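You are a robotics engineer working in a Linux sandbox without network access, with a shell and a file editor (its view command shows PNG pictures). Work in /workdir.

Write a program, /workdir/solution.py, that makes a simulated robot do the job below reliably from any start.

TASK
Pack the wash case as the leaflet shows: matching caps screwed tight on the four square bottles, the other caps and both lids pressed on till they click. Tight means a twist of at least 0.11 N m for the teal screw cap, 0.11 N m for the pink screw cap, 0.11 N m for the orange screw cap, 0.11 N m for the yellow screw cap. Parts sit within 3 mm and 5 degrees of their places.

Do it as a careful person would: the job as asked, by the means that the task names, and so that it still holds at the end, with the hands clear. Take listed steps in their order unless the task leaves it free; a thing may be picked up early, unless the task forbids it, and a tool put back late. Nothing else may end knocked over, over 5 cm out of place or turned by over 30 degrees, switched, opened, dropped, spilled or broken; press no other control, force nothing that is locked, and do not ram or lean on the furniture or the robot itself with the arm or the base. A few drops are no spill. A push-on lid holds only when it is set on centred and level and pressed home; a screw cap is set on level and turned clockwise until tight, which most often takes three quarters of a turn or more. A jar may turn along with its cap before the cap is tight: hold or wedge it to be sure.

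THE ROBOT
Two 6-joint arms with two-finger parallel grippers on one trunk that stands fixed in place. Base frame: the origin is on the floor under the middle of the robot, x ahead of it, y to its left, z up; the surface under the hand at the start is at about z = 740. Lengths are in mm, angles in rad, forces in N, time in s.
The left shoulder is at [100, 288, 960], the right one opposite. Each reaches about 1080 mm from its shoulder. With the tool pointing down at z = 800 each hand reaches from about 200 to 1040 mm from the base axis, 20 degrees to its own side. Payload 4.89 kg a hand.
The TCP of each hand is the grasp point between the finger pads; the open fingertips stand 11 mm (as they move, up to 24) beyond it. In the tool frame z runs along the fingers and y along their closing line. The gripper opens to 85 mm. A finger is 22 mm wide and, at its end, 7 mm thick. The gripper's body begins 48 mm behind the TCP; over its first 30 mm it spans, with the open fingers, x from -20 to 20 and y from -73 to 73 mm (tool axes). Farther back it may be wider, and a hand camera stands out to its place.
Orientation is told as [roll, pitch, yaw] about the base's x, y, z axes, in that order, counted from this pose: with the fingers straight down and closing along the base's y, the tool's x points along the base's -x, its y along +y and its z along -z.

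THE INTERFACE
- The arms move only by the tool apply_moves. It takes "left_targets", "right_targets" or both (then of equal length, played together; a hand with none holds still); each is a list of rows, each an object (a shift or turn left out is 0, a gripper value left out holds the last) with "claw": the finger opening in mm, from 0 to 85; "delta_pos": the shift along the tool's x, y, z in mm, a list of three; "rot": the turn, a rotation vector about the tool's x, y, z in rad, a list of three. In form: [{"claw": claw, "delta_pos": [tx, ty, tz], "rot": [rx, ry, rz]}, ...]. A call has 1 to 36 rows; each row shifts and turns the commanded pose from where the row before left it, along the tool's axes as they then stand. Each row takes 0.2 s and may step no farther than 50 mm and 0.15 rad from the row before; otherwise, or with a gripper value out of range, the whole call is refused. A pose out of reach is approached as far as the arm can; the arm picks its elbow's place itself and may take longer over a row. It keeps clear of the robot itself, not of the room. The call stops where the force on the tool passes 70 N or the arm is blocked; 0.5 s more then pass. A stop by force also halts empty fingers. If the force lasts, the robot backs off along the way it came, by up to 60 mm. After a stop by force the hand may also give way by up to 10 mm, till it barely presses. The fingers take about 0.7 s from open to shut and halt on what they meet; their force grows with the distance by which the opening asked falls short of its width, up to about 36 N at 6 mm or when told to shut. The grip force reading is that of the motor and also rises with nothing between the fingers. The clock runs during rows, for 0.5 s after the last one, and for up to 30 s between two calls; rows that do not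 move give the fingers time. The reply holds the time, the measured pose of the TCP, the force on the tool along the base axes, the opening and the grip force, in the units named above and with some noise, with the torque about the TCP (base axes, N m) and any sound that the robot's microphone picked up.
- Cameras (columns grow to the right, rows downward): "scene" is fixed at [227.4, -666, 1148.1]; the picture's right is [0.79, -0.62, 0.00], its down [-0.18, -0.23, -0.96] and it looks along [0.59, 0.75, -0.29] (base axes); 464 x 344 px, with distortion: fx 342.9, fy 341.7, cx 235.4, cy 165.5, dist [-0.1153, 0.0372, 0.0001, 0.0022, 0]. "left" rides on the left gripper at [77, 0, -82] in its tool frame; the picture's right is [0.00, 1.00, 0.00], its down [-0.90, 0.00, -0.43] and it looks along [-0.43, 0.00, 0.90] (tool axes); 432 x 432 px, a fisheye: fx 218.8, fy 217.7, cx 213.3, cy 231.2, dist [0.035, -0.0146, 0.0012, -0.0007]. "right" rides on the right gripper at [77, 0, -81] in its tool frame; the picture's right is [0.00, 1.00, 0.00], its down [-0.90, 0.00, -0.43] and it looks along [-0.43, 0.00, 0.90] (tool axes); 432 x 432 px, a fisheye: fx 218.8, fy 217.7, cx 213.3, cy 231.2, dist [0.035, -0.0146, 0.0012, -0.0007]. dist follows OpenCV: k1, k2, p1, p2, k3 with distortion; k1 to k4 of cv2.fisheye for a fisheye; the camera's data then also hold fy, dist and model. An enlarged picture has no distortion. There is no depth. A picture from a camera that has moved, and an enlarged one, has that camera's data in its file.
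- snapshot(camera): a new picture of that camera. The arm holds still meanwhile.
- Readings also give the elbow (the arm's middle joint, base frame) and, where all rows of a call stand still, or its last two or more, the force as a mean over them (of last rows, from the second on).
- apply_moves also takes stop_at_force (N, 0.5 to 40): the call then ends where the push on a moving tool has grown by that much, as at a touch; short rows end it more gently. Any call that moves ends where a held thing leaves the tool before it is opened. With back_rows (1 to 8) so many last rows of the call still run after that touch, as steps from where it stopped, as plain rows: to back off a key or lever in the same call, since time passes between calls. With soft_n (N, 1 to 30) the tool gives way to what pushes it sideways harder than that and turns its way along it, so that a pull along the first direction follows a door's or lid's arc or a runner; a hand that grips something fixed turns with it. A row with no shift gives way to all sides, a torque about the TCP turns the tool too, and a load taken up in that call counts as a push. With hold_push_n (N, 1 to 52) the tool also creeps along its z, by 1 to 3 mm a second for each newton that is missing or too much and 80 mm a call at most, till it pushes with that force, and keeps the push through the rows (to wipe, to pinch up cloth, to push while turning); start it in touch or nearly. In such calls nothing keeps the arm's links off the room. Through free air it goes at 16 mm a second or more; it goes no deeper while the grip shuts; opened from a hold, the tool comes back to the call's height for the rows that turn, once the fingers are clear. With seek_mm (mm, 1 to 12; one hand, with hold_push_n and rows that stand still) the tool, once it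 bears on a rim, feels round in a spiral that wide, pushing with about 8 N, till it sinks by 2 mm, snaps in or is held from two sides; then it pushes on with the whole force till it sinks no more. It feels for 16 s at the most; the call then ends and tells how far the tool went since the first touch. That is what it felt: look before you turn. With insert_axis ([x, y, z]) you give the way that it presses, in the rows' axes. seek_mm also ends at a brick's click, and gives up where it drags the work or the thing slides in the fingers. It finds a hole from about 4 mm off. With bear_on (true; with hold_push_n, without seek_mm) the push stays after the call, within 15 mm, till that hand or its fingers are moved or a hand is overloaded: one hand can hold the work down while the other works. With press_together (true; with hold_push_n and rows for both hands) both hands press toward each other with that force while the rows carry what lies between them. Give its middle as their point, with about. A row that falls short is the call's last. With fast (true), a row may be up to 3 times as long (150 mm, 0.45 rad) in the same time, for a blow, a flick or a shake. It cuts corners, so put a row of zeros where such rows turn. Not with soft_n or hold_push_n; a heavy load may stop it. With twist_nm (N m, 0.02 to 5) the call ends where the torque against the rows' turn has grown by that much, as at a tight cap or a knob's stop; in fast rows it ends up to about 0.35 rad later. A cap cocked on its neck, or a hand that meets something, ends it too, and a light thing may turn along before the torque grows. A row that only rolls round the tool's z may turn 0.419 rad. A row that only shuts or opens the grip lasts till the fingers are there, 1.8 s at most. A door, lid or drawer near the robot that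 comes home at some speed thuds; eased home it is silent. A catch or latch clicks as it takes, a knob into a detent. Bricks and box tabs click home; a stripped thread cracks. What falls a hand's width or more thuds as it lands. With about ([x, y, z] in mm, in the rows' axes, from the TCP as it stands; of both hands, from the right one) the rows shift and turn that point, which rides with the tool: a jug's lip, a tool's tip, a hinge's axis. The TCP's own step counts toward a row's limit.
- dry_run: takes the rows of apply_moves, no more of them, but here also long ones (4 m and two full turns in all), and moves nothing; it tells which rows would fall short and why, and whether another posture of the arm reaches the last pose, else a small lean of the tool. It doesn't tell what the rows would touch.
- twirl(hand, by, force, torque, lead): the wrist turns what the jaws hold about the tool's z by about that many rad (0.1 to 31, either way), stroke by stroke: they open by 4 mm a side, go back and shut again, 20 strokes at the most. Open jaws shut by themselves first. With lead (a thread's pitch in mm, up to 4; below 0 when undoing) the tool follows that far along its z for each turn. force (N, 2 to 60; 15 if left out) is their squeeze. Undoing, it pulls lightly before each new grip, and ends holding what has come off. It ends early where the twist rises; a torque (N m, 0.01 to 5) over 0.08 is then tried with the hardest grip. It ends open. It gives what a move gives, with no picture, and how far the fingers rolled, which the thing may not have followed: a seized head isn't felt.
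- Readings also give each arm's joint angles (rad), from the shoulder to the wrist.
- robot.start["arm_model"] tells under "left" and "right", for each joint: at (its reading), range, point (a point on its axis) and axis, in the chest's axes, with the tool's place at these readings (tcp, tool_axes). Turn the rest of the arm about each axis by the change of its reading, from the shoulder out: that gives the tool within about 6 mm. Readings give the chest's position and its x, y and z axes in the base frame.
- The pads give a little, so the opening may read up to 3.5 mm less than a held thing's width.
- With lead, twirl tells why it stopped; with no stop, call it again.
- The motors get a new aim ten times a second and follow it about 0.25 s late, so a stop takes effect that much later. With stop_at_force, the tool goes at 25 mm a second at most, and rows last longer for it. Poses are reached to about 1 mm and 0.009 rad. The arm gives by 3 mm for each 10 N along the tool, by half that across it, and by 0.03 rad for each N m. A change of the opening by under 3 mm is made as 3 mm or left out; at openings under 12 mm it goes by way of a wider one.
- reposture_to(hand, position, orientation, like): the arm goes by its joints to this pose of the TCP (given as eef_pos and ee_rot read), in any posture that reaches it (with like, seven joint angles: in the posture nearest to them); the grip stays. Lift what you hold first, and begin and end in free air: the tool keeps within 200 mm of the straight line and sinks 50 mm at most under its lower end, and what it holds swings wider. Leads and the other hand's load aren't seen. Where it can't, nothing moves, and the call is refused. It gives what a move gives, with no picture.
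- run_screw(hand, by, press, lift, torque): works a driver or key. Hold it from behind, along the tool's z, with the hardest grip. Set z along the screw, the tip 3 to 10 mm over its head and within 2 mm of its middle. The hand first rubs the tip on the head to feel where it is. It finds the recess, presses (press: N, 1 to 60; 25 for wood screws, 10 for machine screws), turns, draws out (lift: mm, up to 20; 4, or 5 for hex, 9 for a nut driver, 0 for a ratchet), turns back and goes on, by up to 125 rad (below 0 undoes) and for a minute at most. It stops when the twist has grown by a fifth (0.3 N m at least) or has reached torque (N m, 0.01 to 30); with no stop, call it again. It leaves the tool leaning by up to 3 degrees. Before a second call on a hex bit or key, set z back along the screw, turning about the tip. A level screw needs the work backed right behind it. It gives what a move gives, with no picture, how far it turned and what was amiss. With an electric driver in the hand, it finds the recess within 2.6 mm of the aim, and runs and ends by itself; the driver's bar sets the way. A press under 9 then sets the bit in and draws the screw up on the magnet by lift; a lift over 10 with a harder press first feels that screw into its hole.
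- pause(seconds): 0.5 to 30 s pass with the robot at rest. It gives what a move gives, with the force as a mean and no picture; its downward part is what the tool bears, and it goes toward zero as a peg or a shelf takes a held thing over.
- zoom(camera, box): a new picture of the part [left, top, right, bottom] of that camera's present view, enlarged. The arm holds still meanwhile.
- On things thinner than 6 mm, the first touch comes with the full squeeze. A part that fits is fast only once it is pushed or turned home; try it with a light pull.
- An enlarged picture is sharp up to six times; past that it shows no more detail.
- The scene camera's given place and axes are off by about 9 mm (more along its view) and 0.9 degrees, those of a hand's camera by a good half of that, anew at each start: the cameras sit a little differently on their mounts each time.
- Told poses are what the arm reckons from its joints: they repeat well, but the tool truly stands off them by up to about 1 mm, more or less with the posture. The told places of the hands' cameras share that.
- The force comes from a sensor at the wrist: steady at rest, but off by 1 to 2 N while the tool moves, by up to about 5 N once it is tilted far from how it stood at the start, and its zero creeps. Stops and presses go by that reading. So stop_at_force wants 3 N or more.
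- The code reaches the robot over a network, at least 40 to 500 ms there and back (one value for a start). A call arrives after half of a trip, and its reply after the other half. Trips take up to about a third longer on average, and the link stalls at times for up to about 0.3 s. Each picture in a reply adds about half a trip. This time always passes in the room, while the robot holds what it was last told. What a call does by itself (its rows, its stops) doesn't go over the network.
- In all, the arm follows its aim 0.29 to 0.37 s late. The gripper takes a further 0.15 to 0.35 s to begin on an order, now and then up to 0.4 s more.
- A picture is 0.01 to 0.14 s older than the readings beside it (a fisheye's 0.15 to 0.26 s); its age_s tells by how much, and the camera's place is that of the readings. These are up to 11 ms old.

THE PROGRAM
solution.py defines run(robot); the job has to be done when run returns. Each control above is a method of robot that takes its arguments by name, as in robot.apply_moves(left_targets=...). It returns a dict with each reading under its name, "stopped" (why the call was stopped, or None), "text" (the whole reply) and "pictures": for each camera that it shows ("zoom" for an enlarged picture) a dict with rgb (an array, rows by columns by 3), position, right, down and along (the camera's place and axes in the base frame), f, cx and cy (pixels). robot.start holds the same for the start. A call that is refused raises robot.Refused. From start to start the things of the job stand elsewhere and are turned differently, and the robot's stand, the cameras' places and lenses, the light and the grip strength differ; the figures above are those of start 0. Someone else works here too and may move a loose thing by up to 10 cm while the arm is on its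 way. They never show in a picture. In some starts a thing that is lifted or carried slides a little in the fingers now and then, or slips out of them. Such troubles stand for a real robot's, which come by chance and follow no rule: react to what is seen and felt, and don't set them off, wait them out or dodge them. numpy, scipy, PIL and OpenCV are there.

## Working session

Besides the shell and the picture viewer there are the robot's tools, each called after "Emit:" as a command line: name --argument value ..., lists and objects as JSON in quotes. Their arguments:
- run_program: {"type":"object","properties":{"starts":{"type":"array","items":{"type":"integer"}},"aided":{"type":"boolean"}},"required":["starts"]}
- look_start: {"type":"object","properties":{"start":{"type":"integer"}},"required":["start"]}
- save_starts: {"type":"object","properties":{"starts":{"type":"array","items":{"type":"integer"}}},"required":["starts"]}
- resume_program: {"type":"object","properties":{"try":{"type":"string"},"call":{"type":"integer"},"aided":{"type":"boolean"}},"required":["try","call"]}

Start 0 reads:
time_s: 0.0
left_eef_pos: [649.7, 458.7, 1071.8]
left_ee_rot: [0.0, -0.002, 0.0]
left_contact_force: [0.0, 0.0, 0.0]
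left_moment: [0.0, 0.0, 0.0]
left_width: 85.3
left_grip_force: 0.0
left_joint angles: [-0.295, 0.209, 0.0, 1.52, 1.731, 1.571, -0.295]
left_elbow: [146.2, 438.9, 1375.9]
right_eef_pos: [549.2, -111.8, 996.8]
right_ee_rot: [0.0, 0.0, 0.0]
right_contact_force: [0.0, 0.0, 0.0]
right_moment: [0.0, 0.0, 0.0]
right_width: 85.3
right_grip_force: 0.0
right_joint angles: [0.328, 0.223, 0.0, 1.7, 1.925, 1.571, 0.326]
right_elbow: [147.0, -383.0, 1374.1]
chest position: [-0.0, 0.1, 960.1]
chest axes: [[1.0, -0.0002, 0.0], [0.0002, 1.0, 0.0], [0.0, 0.0, 1.0]]
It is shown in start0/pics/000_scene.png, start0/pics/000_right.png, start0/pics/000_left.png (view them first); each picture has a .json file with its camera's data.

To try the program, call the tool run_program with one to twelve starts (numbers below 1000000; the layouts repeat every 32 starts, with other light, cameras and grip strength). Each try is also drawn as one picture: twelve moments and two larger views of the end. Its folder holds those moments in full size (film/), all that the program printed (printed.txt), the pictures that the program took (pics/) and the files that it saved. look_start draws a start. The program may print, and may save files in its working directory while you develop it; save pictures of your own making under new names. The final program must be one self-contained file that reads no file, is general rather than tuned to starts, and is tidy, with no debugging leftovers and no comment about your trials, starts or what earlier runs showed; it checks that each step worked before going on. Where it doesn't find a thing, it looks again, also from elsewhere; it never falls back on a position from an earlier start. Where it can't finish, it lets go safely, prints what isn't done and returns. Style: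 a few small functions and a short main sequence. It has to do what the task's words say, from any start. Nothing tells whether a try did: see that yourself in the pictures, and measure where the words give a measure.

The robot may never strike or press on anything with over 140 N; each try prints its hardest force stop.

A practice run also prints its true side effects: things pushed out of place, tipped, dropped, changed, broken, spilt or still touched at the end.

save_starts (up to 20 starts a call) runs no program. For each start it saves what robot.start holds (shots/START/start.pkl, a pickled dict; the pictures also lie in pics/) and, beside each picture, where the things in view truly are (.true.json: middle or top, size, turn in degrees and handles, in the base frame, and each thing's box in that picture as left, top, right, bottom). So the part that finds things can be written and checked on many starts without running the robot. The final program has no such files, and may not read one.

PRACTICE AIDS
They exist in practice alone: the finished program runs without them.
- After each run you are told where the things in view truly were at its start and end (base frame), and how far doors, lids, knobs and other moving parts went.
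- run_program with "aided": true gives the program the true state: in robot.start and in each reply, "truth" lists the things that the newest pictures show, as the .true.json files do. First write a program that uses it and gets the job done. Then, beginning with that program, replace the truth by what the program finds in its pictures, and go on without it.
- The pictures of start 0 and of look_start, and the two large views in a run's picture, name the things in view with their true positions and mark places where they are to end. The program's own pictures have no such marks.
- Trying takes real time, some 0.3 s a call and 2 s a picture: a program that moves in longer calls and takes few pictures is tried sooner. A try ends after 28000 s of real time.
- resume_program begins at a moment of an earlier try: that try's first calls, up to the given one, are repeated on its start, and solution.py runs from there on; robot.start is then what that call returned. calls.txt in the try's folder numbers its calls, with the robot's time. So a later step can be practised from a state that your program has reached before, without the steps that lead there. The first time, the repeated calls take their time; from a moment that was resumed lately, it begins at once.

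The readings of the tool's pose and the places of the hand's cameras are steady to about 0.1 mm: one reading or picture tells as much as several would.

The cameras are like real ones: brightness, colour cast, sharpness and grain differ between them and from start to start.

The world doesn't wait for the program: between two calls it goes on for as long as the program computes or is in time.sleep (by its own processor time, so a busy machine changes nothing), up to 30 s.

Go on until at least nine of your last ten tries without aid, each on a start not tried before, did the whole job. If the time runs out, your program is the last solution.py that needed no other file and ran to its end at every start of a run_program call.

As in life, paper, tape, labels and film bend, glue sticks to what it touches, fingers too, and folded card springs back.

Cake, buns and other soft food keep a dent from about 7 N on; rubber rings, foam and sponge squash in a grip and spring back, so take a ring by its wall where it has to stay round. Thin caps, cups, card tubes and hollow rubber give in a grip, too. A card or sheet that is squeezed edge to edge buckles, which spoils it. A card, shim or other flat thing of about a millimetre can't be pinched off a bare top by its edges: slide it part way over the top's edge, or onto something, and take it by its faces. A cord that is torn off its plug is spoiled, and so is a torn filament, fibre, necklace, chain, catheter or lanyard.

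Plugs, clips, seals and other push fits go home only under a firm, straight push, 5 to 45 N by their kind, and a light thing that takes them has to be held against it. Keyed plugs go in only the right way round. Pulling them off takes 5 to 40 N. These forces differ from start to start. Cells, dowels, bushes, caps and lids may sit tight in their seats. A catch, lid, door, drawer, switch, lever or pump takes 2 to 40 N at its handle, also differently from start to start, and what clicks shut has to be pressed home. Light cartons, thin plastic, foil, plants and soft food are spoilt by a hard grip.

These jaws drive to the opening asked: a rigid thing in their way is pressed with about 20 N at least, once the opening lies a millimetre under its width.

```bash
cd /workdir; ls -laR . | head -50; cat start0/pics/*.json; nproc; free -g; python3 -c "import numpy, scipy, cv2, PIL; print(numpy.__version__, scipy.__version__, cv2.__version__, PIL.__version__)"
```

```text
.:
total 16
drwxr-xr-x  4 agent agent 4096 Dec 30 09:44 .
drwxr-xr-x 22 root  root  4096 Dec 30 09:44 ..
drwxr-xr-x  2 agent agent 4096 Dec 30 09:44 pics
drwxr-xr-x  3 agent agent 4096 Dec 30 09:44 start0

./pics:
total 8
drwxr-xr-x 2 agent agent 4096 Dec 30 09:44 .
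drwxr-xr-x 4 agent agent 4096 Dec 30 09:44 ..

./start0:
total 12
drwxr-xr-x 3 agent agent 4096 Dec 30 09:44 .
drwxr-xr-x 4 agent agent 4096 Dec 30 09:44 ..
drwxr-xr-x 2 agent agent 4096 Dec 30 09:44 pics

./start0/pics:
total 684
drwxr-xr-x 2 agent agent   4096 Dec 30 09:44 .
drwxr-xr-x 3 agent agent   4096 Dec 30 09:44 ..
-rw-r--r-- 1 agent agent    269 Jan  1  1970 000_left.json
-rw-r--r-- 1 agent agent 234593 Jan  1  1970 000_left.png
-rw-r--r-- 1 agent agent    270 Jan  1  1970 000_right.json
-rw-r--r-- 1 agent agent 228638 Jan  1  1970 000_right.png
-rw-r--r-- 1 agent agent    274 Jan  1  1970 000_scene.json
-rw-r--r-- 1 agent agent 212329 Jan  1  1970 000_scene.png
{"position": [572.2, 458.0, 1153.3], "right": [-0.0007, 1.0, 0.0013], "down": [0.9026, 0.0001, 0.4305], "along": [0.4305, 0.0015, -0.9026], "f": 218.8, "cx": 213.3, "cy": 231.2, "fy": 217.7, "dist": [0.035, -0.0146, 0.0012, -0.0007], "model": "fisheye", "age_s": 0.204}{"position": [472.1, -111.7, 1078.6], "right": [-0.0014, 1.0, 0.0008], "down": [0.9026, 0.0009, 0.4303], "along": [0.4303, 0.0013, -0.9026], "f": 218.8, "cx": 213.3, "cy": 231.2, "fy": 217.7, "dist": [0.035, -0.0146, 0.0012, -0.0007], "model": "fisheye", "age_s": 0.217}{"position": [227.4, -666.0, 1148.1], "right": [0.7862, -0.618, 0.0], "down": [-0.1818, -0.2313, -0.9557], "along": [0.5906, 0.7514, -0.2942], "f": 342.9, "cx": 235.4, "cy": 165.5, "fy": 341.7, "dist": [-0.1153, 0.0372, 0.0001, 0.0022, 0], "model": "radial", "age_s": 0.039}2
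               total        used        free      shared  buff/cache   available
Mem:               3           0           3           0           0           3
Swap:              0           0           0
2.3.5 1.16.1 4.12.0 12.3.0
```

View /workdir/start0/pics/000_scene.png

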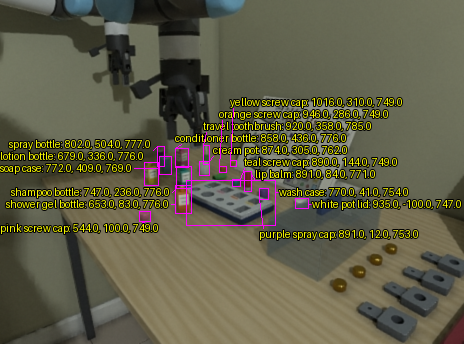

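View /workdir/start0/pics/000_right.png

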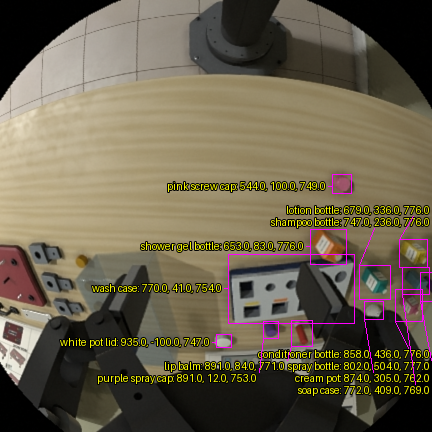

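View /workdir/start0/pics/000_left.png

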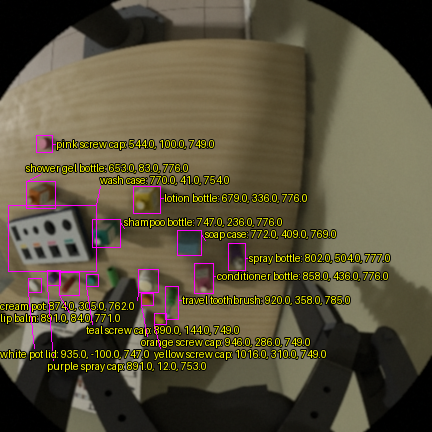

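Emit:
save_starts --starts '[0,1,2,3,4,5,6,7,8,9,10,11,12,13,14,15]'

```text
shots/0: start.pkl, pics/000_scene.true.json, pics/000_right.true.json, pics/000_left.true.json
shots/1: start.pkl, pics/000_scene.true.json, pics/000_right.true.json, pics/000_left.true.json
shots/2: start.pkl, pics/000_scene.true.json, pics/000_right.true.json, pics/000_left.true.json
shots/3: start.pkl, pics/000_scene.true.json, pics/000_right.true.json, pics/000_left.true.json
shots/4: start.pkl, pics/000_scene.true.json, pics/000_right.true.json, pics/000_left.true.json
shots/5: start.pkl, pics/000_scene.true.json, pics/000_right.true.json, pics/000_left.true.json
shots/6: start.pkl, pics/000_scene.true.json, pics/000_right.true.json, pics/000_left.true.json
shots/7: start.pkl, pics/000_scene.true.json, pics/000_right.true.json, pics/000_left.true.json
shots/8: start.pkl, pics/000_scene.true.json, pics/000_right.true.json, pics/000_left.true.json
shots/9: start.pkl, pics/000_scene.true.json, pics/000_right.true.json, pics/000_left.true.json
shots/10: start.pkl, pics/000_scene.true.json, pics/000_right.true.json, pics/000_left.true.json
shots/11: start.pkl, pics/000_scene.true.json, pics/000_right.true.json, pics/000_left.true.json
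shots/12: start.pkl, pics/000_scene.true.json, pics/000_right.true.json, pics/000_left.true.json
shots/13: start.pkl, pics/000_scene.true.json, pics/000_right.true.json, pics/000_left.true.json
shots/14: start.pkl, pics/000_scene.true.json, pics/000_right.true.json, pics/000_left.true.json
shots/15: start.pkl, pics/000_scene.true.json, pics/000_right.true.json, pics/000_left.true.json
```

Emit:
look_start --start 1

```text
time_s: 0.0
left_eef_pos: [617.4, 411.0, 1028.9]
left_ee_rot: [0.0, 0.0, 0.0]
left_contact_force: [0.0, 0.0, 0.0]
left_moment: [0.0, 0.0, 0.0]
left_width: 85.2
left_grip_force: 0.0
left_joint angles: [-0.227, 0.152, 0.0, 1.7, 1.854, 1.571, -0.227]
left_elbow: [124.9, 427.9, 1380.0]
right_eef_pos: [577.7, -174.6, 1011.6]
right_ee_rot: [0.0, 0.0, 0.0]
right_contact_force: [0.0, 0.0, 0.0]
right_moment: [0.0, 0.0, 0.0]
right_width: 85.2
right_grip_force: 0.0
right_joint angles: [0.206, 0.201, 0.0, 1.688, 1.89, 1.571, 0.206]
right_elbow: [141.0, -396.0, 1376.0]
chest position: [0.0, -0.1, 959.9]
chest axes: [[1.0, -0.0002, 0.0], [0.0002, 1.0, 0.0], [0.0, 0.0, 1.0]]
pictures: runs/002_start1/pics/000_scene.png, runs/002_start1/pics/000_right.png, runs/002_start1/pics/000_left.png
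```

```bash
cd /workdir; ls -R shots/0; cat shots/0/pics/*.true.json; python3 -c "
import pickle
d=pickle.load(open('shots/0/start.pkl','rb'))
for k,v in d.items():
    if k=='pictures':
        for c,p in v.items(): print(c,{a:(b if a!='rgb' else b.shape) for a,b in p.items()})
    else: print(k,v)
"
```

```text
shots/0:
pics
start.pkl

shots/0/pics:
000_left.json
000_left.png
000_left.true.json
000_right.json
000_right.png
000_right.true.json
000_scene.json
000_scene.png
000_scene.true.json
{"time_s": 0.0, "things": [{"name": "wash case", "centre": [770.0, 41.0, 754.0], "size": [256.0, 132.0, 28.0], "yaw": -85.0, "tilt": 0, "foot_top_z": [740.0, 768.0], "box": [8, 205, 96, 271]}, {"name": "shampoo bottle", "centre": [747.0, 236.0, 776.0], "size": [34.0, 34.0, 72.0], "yaw": -94.0, "tilt": 0, "foot_top_z": [740.0, 812.0], "box": [92, 219, 120, 247]}, {"name": "conditioner bottle", "centre": [858.0, 436.0, 776.0], "size": [34.0, 34.0, 72.0], "yaw": -79.0, "tilt": 0, "foot_top_z": [740.0, 812.0], "box": [194, 263, 213, 293]}, {"name": "shower gel bottle", "centre": [653.0, 83.0, 776.0], "size": [34.0, 34.0, 72.0], "yaw": 69.0, "tilt": 0, "foot_top_z": [740.0, 812.0], "box": [26, 181, 55, 208]}, {"name": "lotion bottle", "centre": [679.0, 336.0, 776.0], "size": [34.0, 34.0, 72.0], "yaw": 0.0, "tilt": 0, "foot_top_z": [740.0, 812.0], "box": [133, 186, 160, 213]}, {"name": "spray bottle", "centre": [802.0, 504.0, 777.0], "size": [28.0, 28.0, 75.0], "yaw": -87.0, "tilt": 0, "foot_top_z": [740.0, 815.0], "box": [228, 243, 245, 270]}, {"name": "cream pot", "centre": [874.0, 305.0, 762.0], "size": [38.0, 38.0, 44.0], "yaw": -91.0, "tilt": 0, "foot_top_z": [740.0, 784.0], "box": [138, 269, 158, 292]}, {"name": "travel toothbrush", "centre": [920.0, 358.0, 785.0], "size": [22.0,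 22.0, 90.0], "yaw": -109.0, "tilt": 0, "foot_top_z": [740.0, 830.0], "box": [165, 286, 178, 319]}, {"name": "lip balm", "centre": [891.0, 84.0, 771.0], "size": [19.0, 19.0, 62.0], "yaw": -154.0, "tilt": 0, "foot_top_z": [740.0, 802.0], "box": [59, 272, 79, 295]}, {"name": "soap case", "centre": [772.0, 409.0, 769.0], "size": [26.0, 42.0, 58.0], "yaw": -7.0, "tilt": 0, "foot_top_z": [740.0, 798.0], "box": [177, 230, 201, 255]}, {"name": "teal screw cap", "centre": [890.0, 144.0, 749.0], "size": [26.0, 26.0, 18.0], "yaw": 14.0, "tilt": 0, "foot_top_z": [740.0, 758.0], "box": [86, 274, 98, 286]}, {"name": "pink screw cap", "centre": [544.0, 100.0, 749.0], "size": [26.0, 26.0, 18.0], "yaw": -57.0, "tilt": 0, "foot_top_z": [740.0, 758.0], "box": [36, 135, 52, 152]}, {"name": "orange screw cap", "centre": [946.0, 286.0, 749.0], "size": [26.0, 26.0, 18.0], "yaw": 130.0, "tilt": 0, "foot_top_z": [740.0, 758.0], "box": [141, 293, 153, 305]}, {"name": "yellow screw cap", "centre": [1016.0, 310.0, 749.0], "size": [26.0, 26.0, 18.0], "yaw": -65.0, "tilt": 0, "foot_top_z": [740.0, 758.0], "box": [154, 313, 166, 324]}, {"name": "purple spray cap", "centre": [891.0, 12.0, 753.0], "size": [28.0, 28.0, 26.0], "yaw": 125.0, "tilt": 0, "foot_top_z": [740.0, 766.0], "box": [47, 270, 60, 285]}, {"name": "white pot lid", "centre": [935.0, -100.0, 747.0], "size": [40.0, 40.0, 15.0], "yaw": 39.0, "tilt": 0, "foot_top_z": [740.0, 755.0], "box": [28, 278, 41, 292]}]}{"time_s": 0.0, "things": [{"name": "wash case", "centre": [770.0, 41.0, 754.0], "size": [256.0, 132.0, 28.0], "yaw": -85.0, "tilt": 0, "foot_top_z": [740.0, 768.0], "box": [228, 254, 354, 323]}, {"name": "shampoo bottle", "centre": [747.0, 236.0, 776.0], "size": [34.0, 34.0, 72.0], "yaw": -94.0, "tilt": 0, "foot_top_z": [740.0, 812.0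], "box": [359, 265, 390, 299]}, {"name": "conditioner bottle", "centre": [858.0, 436.0, 776.0], "size": [34.0, 34.0, 72.0], "yaw": -79.0, "tilt": 0, "foot_top_z": [740.0, 812.0], "box": [395, 289, 422, 321]}, {"name": "shower gel bottle", "centre": [653.0, 83.0, 776.0], "size": [34.0, 34.0, 72.0], "yaw": 69.0, "tilt": 0, "foot_top_z": [740.0, 812.0], "box": [310, 229, 346, 264]}, {"name": "lotion bottle", "centre": [679.0, 336.0, 776.0], "size": [34.0, 34.0, 72.0], "yaw": 0.0, "tilt": 0, "foot_top_z": [740.0, 812.0], "box": [399, 239, 427, 267]}, {"name": "spray bottle", "centre": [802.0, 504.0, 777.0], "size": [28.0, 28.0, 75.0], "yaw": -87.0, "tilt": 0, "foot_top_z": [740.0, 815.0], "box": [420, 272, 443, 301]}, {"name": "cream pot", "centre": [874.0, 305.0, 762.0], "size": [38.0, 38.0, 44.0], "yaw": -91.0, "tilt": 0, "foot_top_z": [740.0, 784.0], "box": [364, 301, 383, 319]}, {"name": "travel toothbrush", "centre": [920.0, 358.0, 785.0], "size": [22.0, 22.0, 90.0], "yaw": -109.0, "tilt": 0, "foot_top_z": [740.0, 830.0]}, {"name": "lip balm", "centre": [891.0, 84.0, 771.0], "size": [19.0, 19.0, 62.0], "yaw": -154.0, "tilt": 0, "foot_top_z": [740.0, 802.0], "box": [291, 320, 312, 346]}, {"name": "soap case", "centre": [772.0, 409.0, 769.0], "size": [26.0, 42.0, 58.0], "yaw": -7.0, "tilt": 0, "foot_top_z": [740.0, 798.0], "box": [402, 267, 429, 294]}, {"name": "teal screw cap", "centre": [890.0, 144.0, 749.0], "size": [26.0, 26.0, 18.0], "yaw": 14.0, "tilt": 0, "foot_top_z": [740.0, 758.0]}, {"name": "pink screw cap", "centre": [544.0, 100.0, 749.0], "size": [26.0, 26.0, 18.0], "yaw": -57.0, "tilt": 0, "foot_top_z": [740.0, 758.0], "box": [332, 174, 351, 193]}, {"name": "orange screw cap", "centre": [946.0, 286.0, 749.0], "size": [26.0, 26.0, 18.0], "yaw": 130.0, "tilt":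 0, "foot_top_z": [740.0, 758.0]}, {"name": "yellow screw cap", "centre": [1016.0, 310.0, 749.0], "size": [26.0, 26.0, 18.0], "yaw": -65.0, "tilt": 0, "foot_top_z": [740.0, 758.0]}, {"name": "purple spray cap", "centre": [891.0, 12.0, 753.0], "size": [28.0, 28.0, 26.0], "yaw": 125.0, "tilt": 0, "foot_top_z": [740.0, 766.0], "box": [263, 321, 278, 338]}, {"name": "white pot lid", "centre": [935.0, -100.0, 747.0], "size": [40.0, 40.0, 15.0], "yaw": 39.0, "tilt": 0, "foot_top_z": [740.0, 755.0], "box": [216, 334, 231, 347]}]}{"time_s": 0.0, "things": [{"name": "wash case", "centre": [770.0, 41.0, 754.0], "size": [256.0, 132.0, 28.0], "yaw": -85.0, "tilt": 0, "foot_top_z": [740.0, 768.0], "box": [186, 180, 275, 225]}, {"name": "shampoo bottle", "centre": [747.0, 236.0, 776.0], "size": [34.0, 34.0, 72.0], "yaw": -94.0, "tilt": 0, "foot_top_z": [740.0, 812.0], "box": [176, 166, 191, 188]}, {"name": "conditioner bottle", "centre": [858.0, 436.0, 776.0], "size": [34.0, 34.0, 72.0], "yaw": -79.0, "tilt": 0, "foot_top_z": [740.0, 812.0], "box": [175, 148, 188, 167]}, {"name": "shower gel bottle", "centre": [653.0, 83.0, 776.0], "size": [34.0, 34.0, 72.0], "yaw": 69.0, "tilt": 0, "foot_top_z": [740.0, 812.0], "box": [175, 185, 191, 213]}, {"name": "lotion bottle", "centre": [679.0, 336.0, 776.0], "size": [34.0, 34.0, 72.0], "yaw": 0.0, "tilt": 0, "foot_top_z": [740.0, 812.0], "box": [144, 162, 158, 185]}, {"name": "spray bottle", "centre": [802.0, 504.0, 777.0], "size": [28.0, 28.0, 75.0], "yaw": -87.0, "tilt": 0, "foot_top_z": [740.0, 815.0], "box": [157, 146, 164, 166]}, {"name": "cream pot", "centre": [874.0, 305.0, 762.0], "size": [38.0, 38.0, 44.0], "yaw": -91.0, "tilt": 0, "foot_top_z": [740.0, 784.0], "box": [199, 161, 209, 175]}, {"name": "travel toothbrush", "centre": [920.0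, 358.0, 785.0], "size": [22.0, 22.0, 90.0], "yaw": -109.0, "tilt": 0, "foot_top_z": [740.0, 830.0], "box": [203, 145, 209, 164]}, {"name": "lip balm", "centre": [891.0, 84.0, 771.0], "size": [19.0, 19.0, 62.0], "yaw": -154.0, "tilt": 0, "foot_top_z": [740.0, 802.0], "box": [244, 171, 251, 191]}, {"name": "soap case", "centre": [772.0, 409.0, 769.0], "size": [26.0, 42.0, 58.0], "yaw": -7.0, "tilt": 0, "foot_top_z": [740.0, 798.0], "box": [159, 156, 171, 174]}, {"name": "teal screw cap", "centre": [890.0, 144.0, 749.0], "size": [26.0, 26.0, 18.0], "yaw": 14.0, "tilt": 0, "foot_top_z": [740.0, 758.0], "box": [232, 179, 240, 186]}, {"name": "pink screw cap", "centre": [544.0, 100.0, 749.0], "size": [26.0, 26.0, 18.0], "yaw": -57.0, "tilt": 0, "foot_top_z": [740.0, 758.0], "box": [139, 211, 150, 221]}, {"name": "orange screw cap", "centre": [946.0, 286.0, 749.0], "size": [26.0, 26.0, 18.0], "yaw": 130.0, "tilt": 0, "foot_top_z": [740.0, 758.0], "box": [219, 166, 226, 172]}, {"name": "yellow screw cap", "centre": [1016.0, 310.0, 749.0], "size": [26.0, 26.0, 18.0], "yaw": -65.0, "tilt": 0, "foot_top_z": [740.0, 758.0], "box": [230, 160, 236, 166]}, {"name": "purple spray cap", "centre": [891.0, 12.0, 753.0], "size": [28.0, 28.0, 26.0], "yaw": 125.0, "tilt": 0, "foot_top_z": [740.0, 766.0], "box": [259, 188, 268, 199]}, {"name": "white pot lid", "centre": [935.0, -100.0, 747.0], "size": [40.0, 40.0, 15.0], "yaw": 39.0, "tilt": 0, "foot_top_z": [740.0, 755.0], "box": [295, 198, 308, 208]}]}stopped None
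text time_s: 0.0
left_eef_pos: [649.7, 458.7, 1071.8]
left_ee_rot: [0.0, -0.002, 0.0]
left_contact_force: [0.0, 0.0, 0.0]
left_moment: [0.0, 0.0, 0.0]
left_width: 85.3
left_grip_force: 0.0
left_joint angles: [-0.295, 0.209, 0.0, 1.52, 1.731, 1.571, -0.295]
left_elbow: [146.2, 438.9, 1375.9]
right_eef_pos: [549.2, -111.8, 996.8]
right_ee_rot: [0.0, 0.0, 0.0]
right_contact_force: [0.0, 0.0, 0.0]
right_moment: [0.0, 0.0, 0.0]
right_width: 85.3
right_grip_force: 0.0
right_joint angles: [0.328, 0.223, 0.0, 1.7, 1.925, 1.571, 0.326]
right_elbow: [147.0, -383.0, 1374.1]
chest position: [-0.0, 0.1, 960.1]
chest axes: [[1.0, -0.0002, 0.0], [0.0002, 1.0, 0.0], [0.0, 0.0, 1.0]]
time_s 0.0
left_eef_pos [649.7, 458.7, 1071.8]
left_ee_rot [0.0, -0.002, 0.0]
left_contact_force [0.0, 0.0, 0.0]
left_moment [0.0, 0.0, 0.0]
left_width 85.3
left_grip_force 0.0
left_joint angles [-0.295, 0.209, 0.0, 1.52, 1.731, 1.571, -0.295]
left_elbow [146.2, 438.9, 1375.9]
right_eef_pos [549.2, -111.8, 996.8]
right_ee_rot [0.0, 0.0, 0.0]
right_contact_force [0.0, 0.0, 0.0]
right_moment [0.0, 0.0, 0.0]
right_width 85.3
right_grip_force 0.0
right_joint angles [0.328, 0.223, 0.0, 1.7, 1.925, 1.571, 0.326]
right_elbow [147.0, -383.0, 1374.1]
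chest position [-0.0, 0.1, 960.1]
chest axes [[1.0, -0.0002, 0.0], [0.0002, 1.0, 0.0], [0.0, 0.0, 1.0]]
scene {'position': array([ 227.4, -666. , 1148.1]), 'right': array([ 0.7862, -0.618 ,  0.    ]), 'down': array([-0.1818, -0.2313, -0.9557]), 'along': array([ 0.5906,  0.7514, -0.2942]), 'f': 342.9, 'cx': 235.4, 'cy': 165.5, 'fy': 341.7, 'dist': array([-1.153e-01,  3.720e-02,  1.000e-04,  2.200e-03,  0.000e+00]), 'model': 'radial', 'age_s': 0.039, 'rgb': (344, 464, 3)}
right {'position': array([ 472.1, -111.7, 1078.6]), 'right': array([-1.4e-03,  1.0e+00,  8.0e-04]), 'down': array([9.026e-01, 9.000e-04, 4.303e-01]), 'along': array([ 0.4303,  0.0013, -0.9026]), 'f': 218.8, 'cx': 213.3, 'cy': 231.2, 'fy': 217.7, 'dist': array([ 0.035 , -0.0146,  0.0012, -0.0007]), 'model': 'fisheye', 'age_s': 0.217, 'rgb': (432, 432, 3)}
left {'position': array([ 572.2,  458. , 1153.3]), 'right': array([-7.0e-04,  1.0e+00,  1.3e-03]), 'down': array([9.026e-01, 1.000e-04, 4.305e-01]), 'along': array([ 0.4305,  0.0015, -0.9026]), 'f': 218.8, 'cx': 213.3, 'cy': 231.2, 'fy': 217.7, 'dist': array([ 0.035 , -0.0146,  0.0012, -0.0007]), 'model': 'fisheye', 'age_s': 0.204, 'rgb': (432, 432, 3)}
arm_model {'left': {'at': [-0.29444, 0.20892, 0.0, 1.52088, 1.73119, 1.57115, -0.29426], 'range': [[-2.96706, 2.96706], [-1.65806, 1.95477], [0.0, 0.0], [0.03491, 2.86234], [-1.15192, 4.76475], [-2.96706, 2.96706], [-3.05433, 3.05433]], 'point': [[60.0, 420.0, 0.0], [100.0, 287.9, 0.0], [100.0, 287.9, 0.0], [146.4, 438.9, 415.8], [516.8, 551.2, 353.7], [553.6, 429.6, 353.7], [649.5, 458.7, 253.8]], 'axis': [[0.0, 0.0, -1.0], [-0.2902, 0.957, 0.0], [0.0, 0.0, 0.0], [-0.2902, 0.957, 0.0], [0.2902, -0.957, 0.0], [0.957, 0.2902, 0.0013], [-0.0012, -0.0007, 1.0]], 'slides': [False, False, False, False, False, False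, False], 'tcp': [649.6, 458.8, 111.8], 'tool_axes': [[-1.0, -0.0001, -0.0012], [-0.0001, 1.0, 0.0007], [0.0012, 0.0007, -1.0]]}, 'right': {'at': [0.32795, 0.22427, 0.0, 1.6996, 1.9244, 1.5708, 0.32707], 'range': [[-2.96706, 2.96706], [-1.65806, 1.95477], [0.0, 0.0], [0.03491, 2.86234], [-1.15192, 4.76475], [-2.96706, 2.96706], [-3.05433, 3.05433]], 'point': [[60.0, -420.0, 0.0], [15.5, -289.4, 0.0], [15.5, -289.4, 0.0], [147.2, -382.9, 414.4], [495.4, -264.4, 278.8], [454.5, -144.2, 278.8], [549.2, -112.0, 178.9]], 'axis': [[0.0, 0.0, 1.0], [-0.3222, 0.9467, 0.0], [0.0, 0.0, 0.0], [-0.3222, 0.9467, 0.0], [0.3222, -0.9467, 0.0], [-0.9467, -0.3222, -0.0006], [0.0006, 0.0002, -1.0]], 'slides': [False, False, False, False, False, False, False], 'tcp': [549.3, -111.9, 36.9], 'tool_axes': [[-1.0, -0.0009, -0.0006], [-0.0009, 1.0, 0.0002], [0.0006, 0.0002, -1.0]]}}
```

View /workdir/runs/002_start1/pics/000_scene.png

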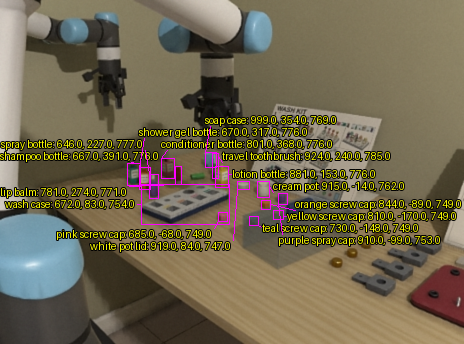

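Emit:
save_starts --starts '[16,17,18,19,20,21,22,23,24,25,26,27,28,29,30,31]'

```text
shots/16: start.pkl, pics/000_scene.true.json, pics/000_right.true.json, pics/000_left.true.json
shots/17: start.pkl, pics/000_scene.true.json, pics/000_right.true.json, pics/000_left.true.json
shots/18: start.pkl, pics/000_scene.true.json, pics/000_right.true.json, pics/000_left.true.json
shots/19: start.pkl, pics/000_scene.true.json, pics/000_right.true.json, pics/000_left.true.json
shots/20: start.pkl, pics/000_scene.true.json, pics/000_right.true.json, pics/000_left.true.json
shots/21: start.pkl, pics/000_scene.true.json, pics/000_right.true.json, pics/000_left.true.json
shots/22: start.pkl, pics/000_scene.true.json, pics/000_right.true.json, pics/000_left.true.json
shots/23: start.pkl, pics/000_scene.true.json, pics/000_right.true.json, pics/000_left.true.json
shots/24: start.pkl, pics/000_scene.true.json, pics/000_right.true.json, pics/000_left.true.json
shots/25: start.pkl, pics/000_scene.true.json, pics/000_right.true.json, pics/000_left.true.json
shots/26: start.pkl, pics/000_scene.true.json, pics/000_right.true.json, pics/000_left.true.json
shots/27: start.pkl, pics/000_scene.true.json, pics/000_right.true.json, pics/000_left.true.json
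shots/28: start.pkl, pics/000_scene.true.json, pics/000_right.true.json, pics/000_left.true.json
shots/29: start.pkl, pics/000_scene.true.json, pics/000_right.true.json, pics/000_left.true.json
shots/30: start.pkl, pics/000_scene.true.json, pics/000_right.true.json, pics/000_left.true.json
shots/31: start.pkl, pics/000_scene.true.json, pics/000_right.true.json, pics/000_left.true.json
```

```bash
cd /workdir; mkdir -p v; cat > mont.py <<'E'
import pickle,sys,numpy as np,cv2
def mont(starts,cam,name,cols=4,sc=1):
    ims=[]
    for s in starts:
        d=pickle.load(open(f'shots/{s}/start.pkl','rb'))
        im=d['pictures'][cam]['rgb'][:,:,::-1].copy()
        im=cv2.resize(im,None,fx=sc,fy=sc,interpolation=cv2.INTER_CUBIC)
        cv2.putText(im,str(s),(5,20),0,0.7,(0,255,255),2)
        ims.append(im)
    H=max(i.shape[0] for i in ims);W=max(i.shape[1] for i in ims)
    rows=(len(ims)+cols-1)//cols
    out=np.zeros((rows*H,cols*W,3),np.uint8)
    for k,i in enumerate(ims): out[k//cols*H:k//cols*H+i.shape[0],k%cols*W:k%cols*W+i.shape[1]]=i
    cv2.imwrite(name,out)
if __name__=='__main__':
    mont(range(16),'scene','v/scene_a.png')
    mont(range(12),'right','v/right_a.png')
    mont(range(12),'left','v/left_a.png')
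E
python3 mont.py
```

```text
(no output)
```

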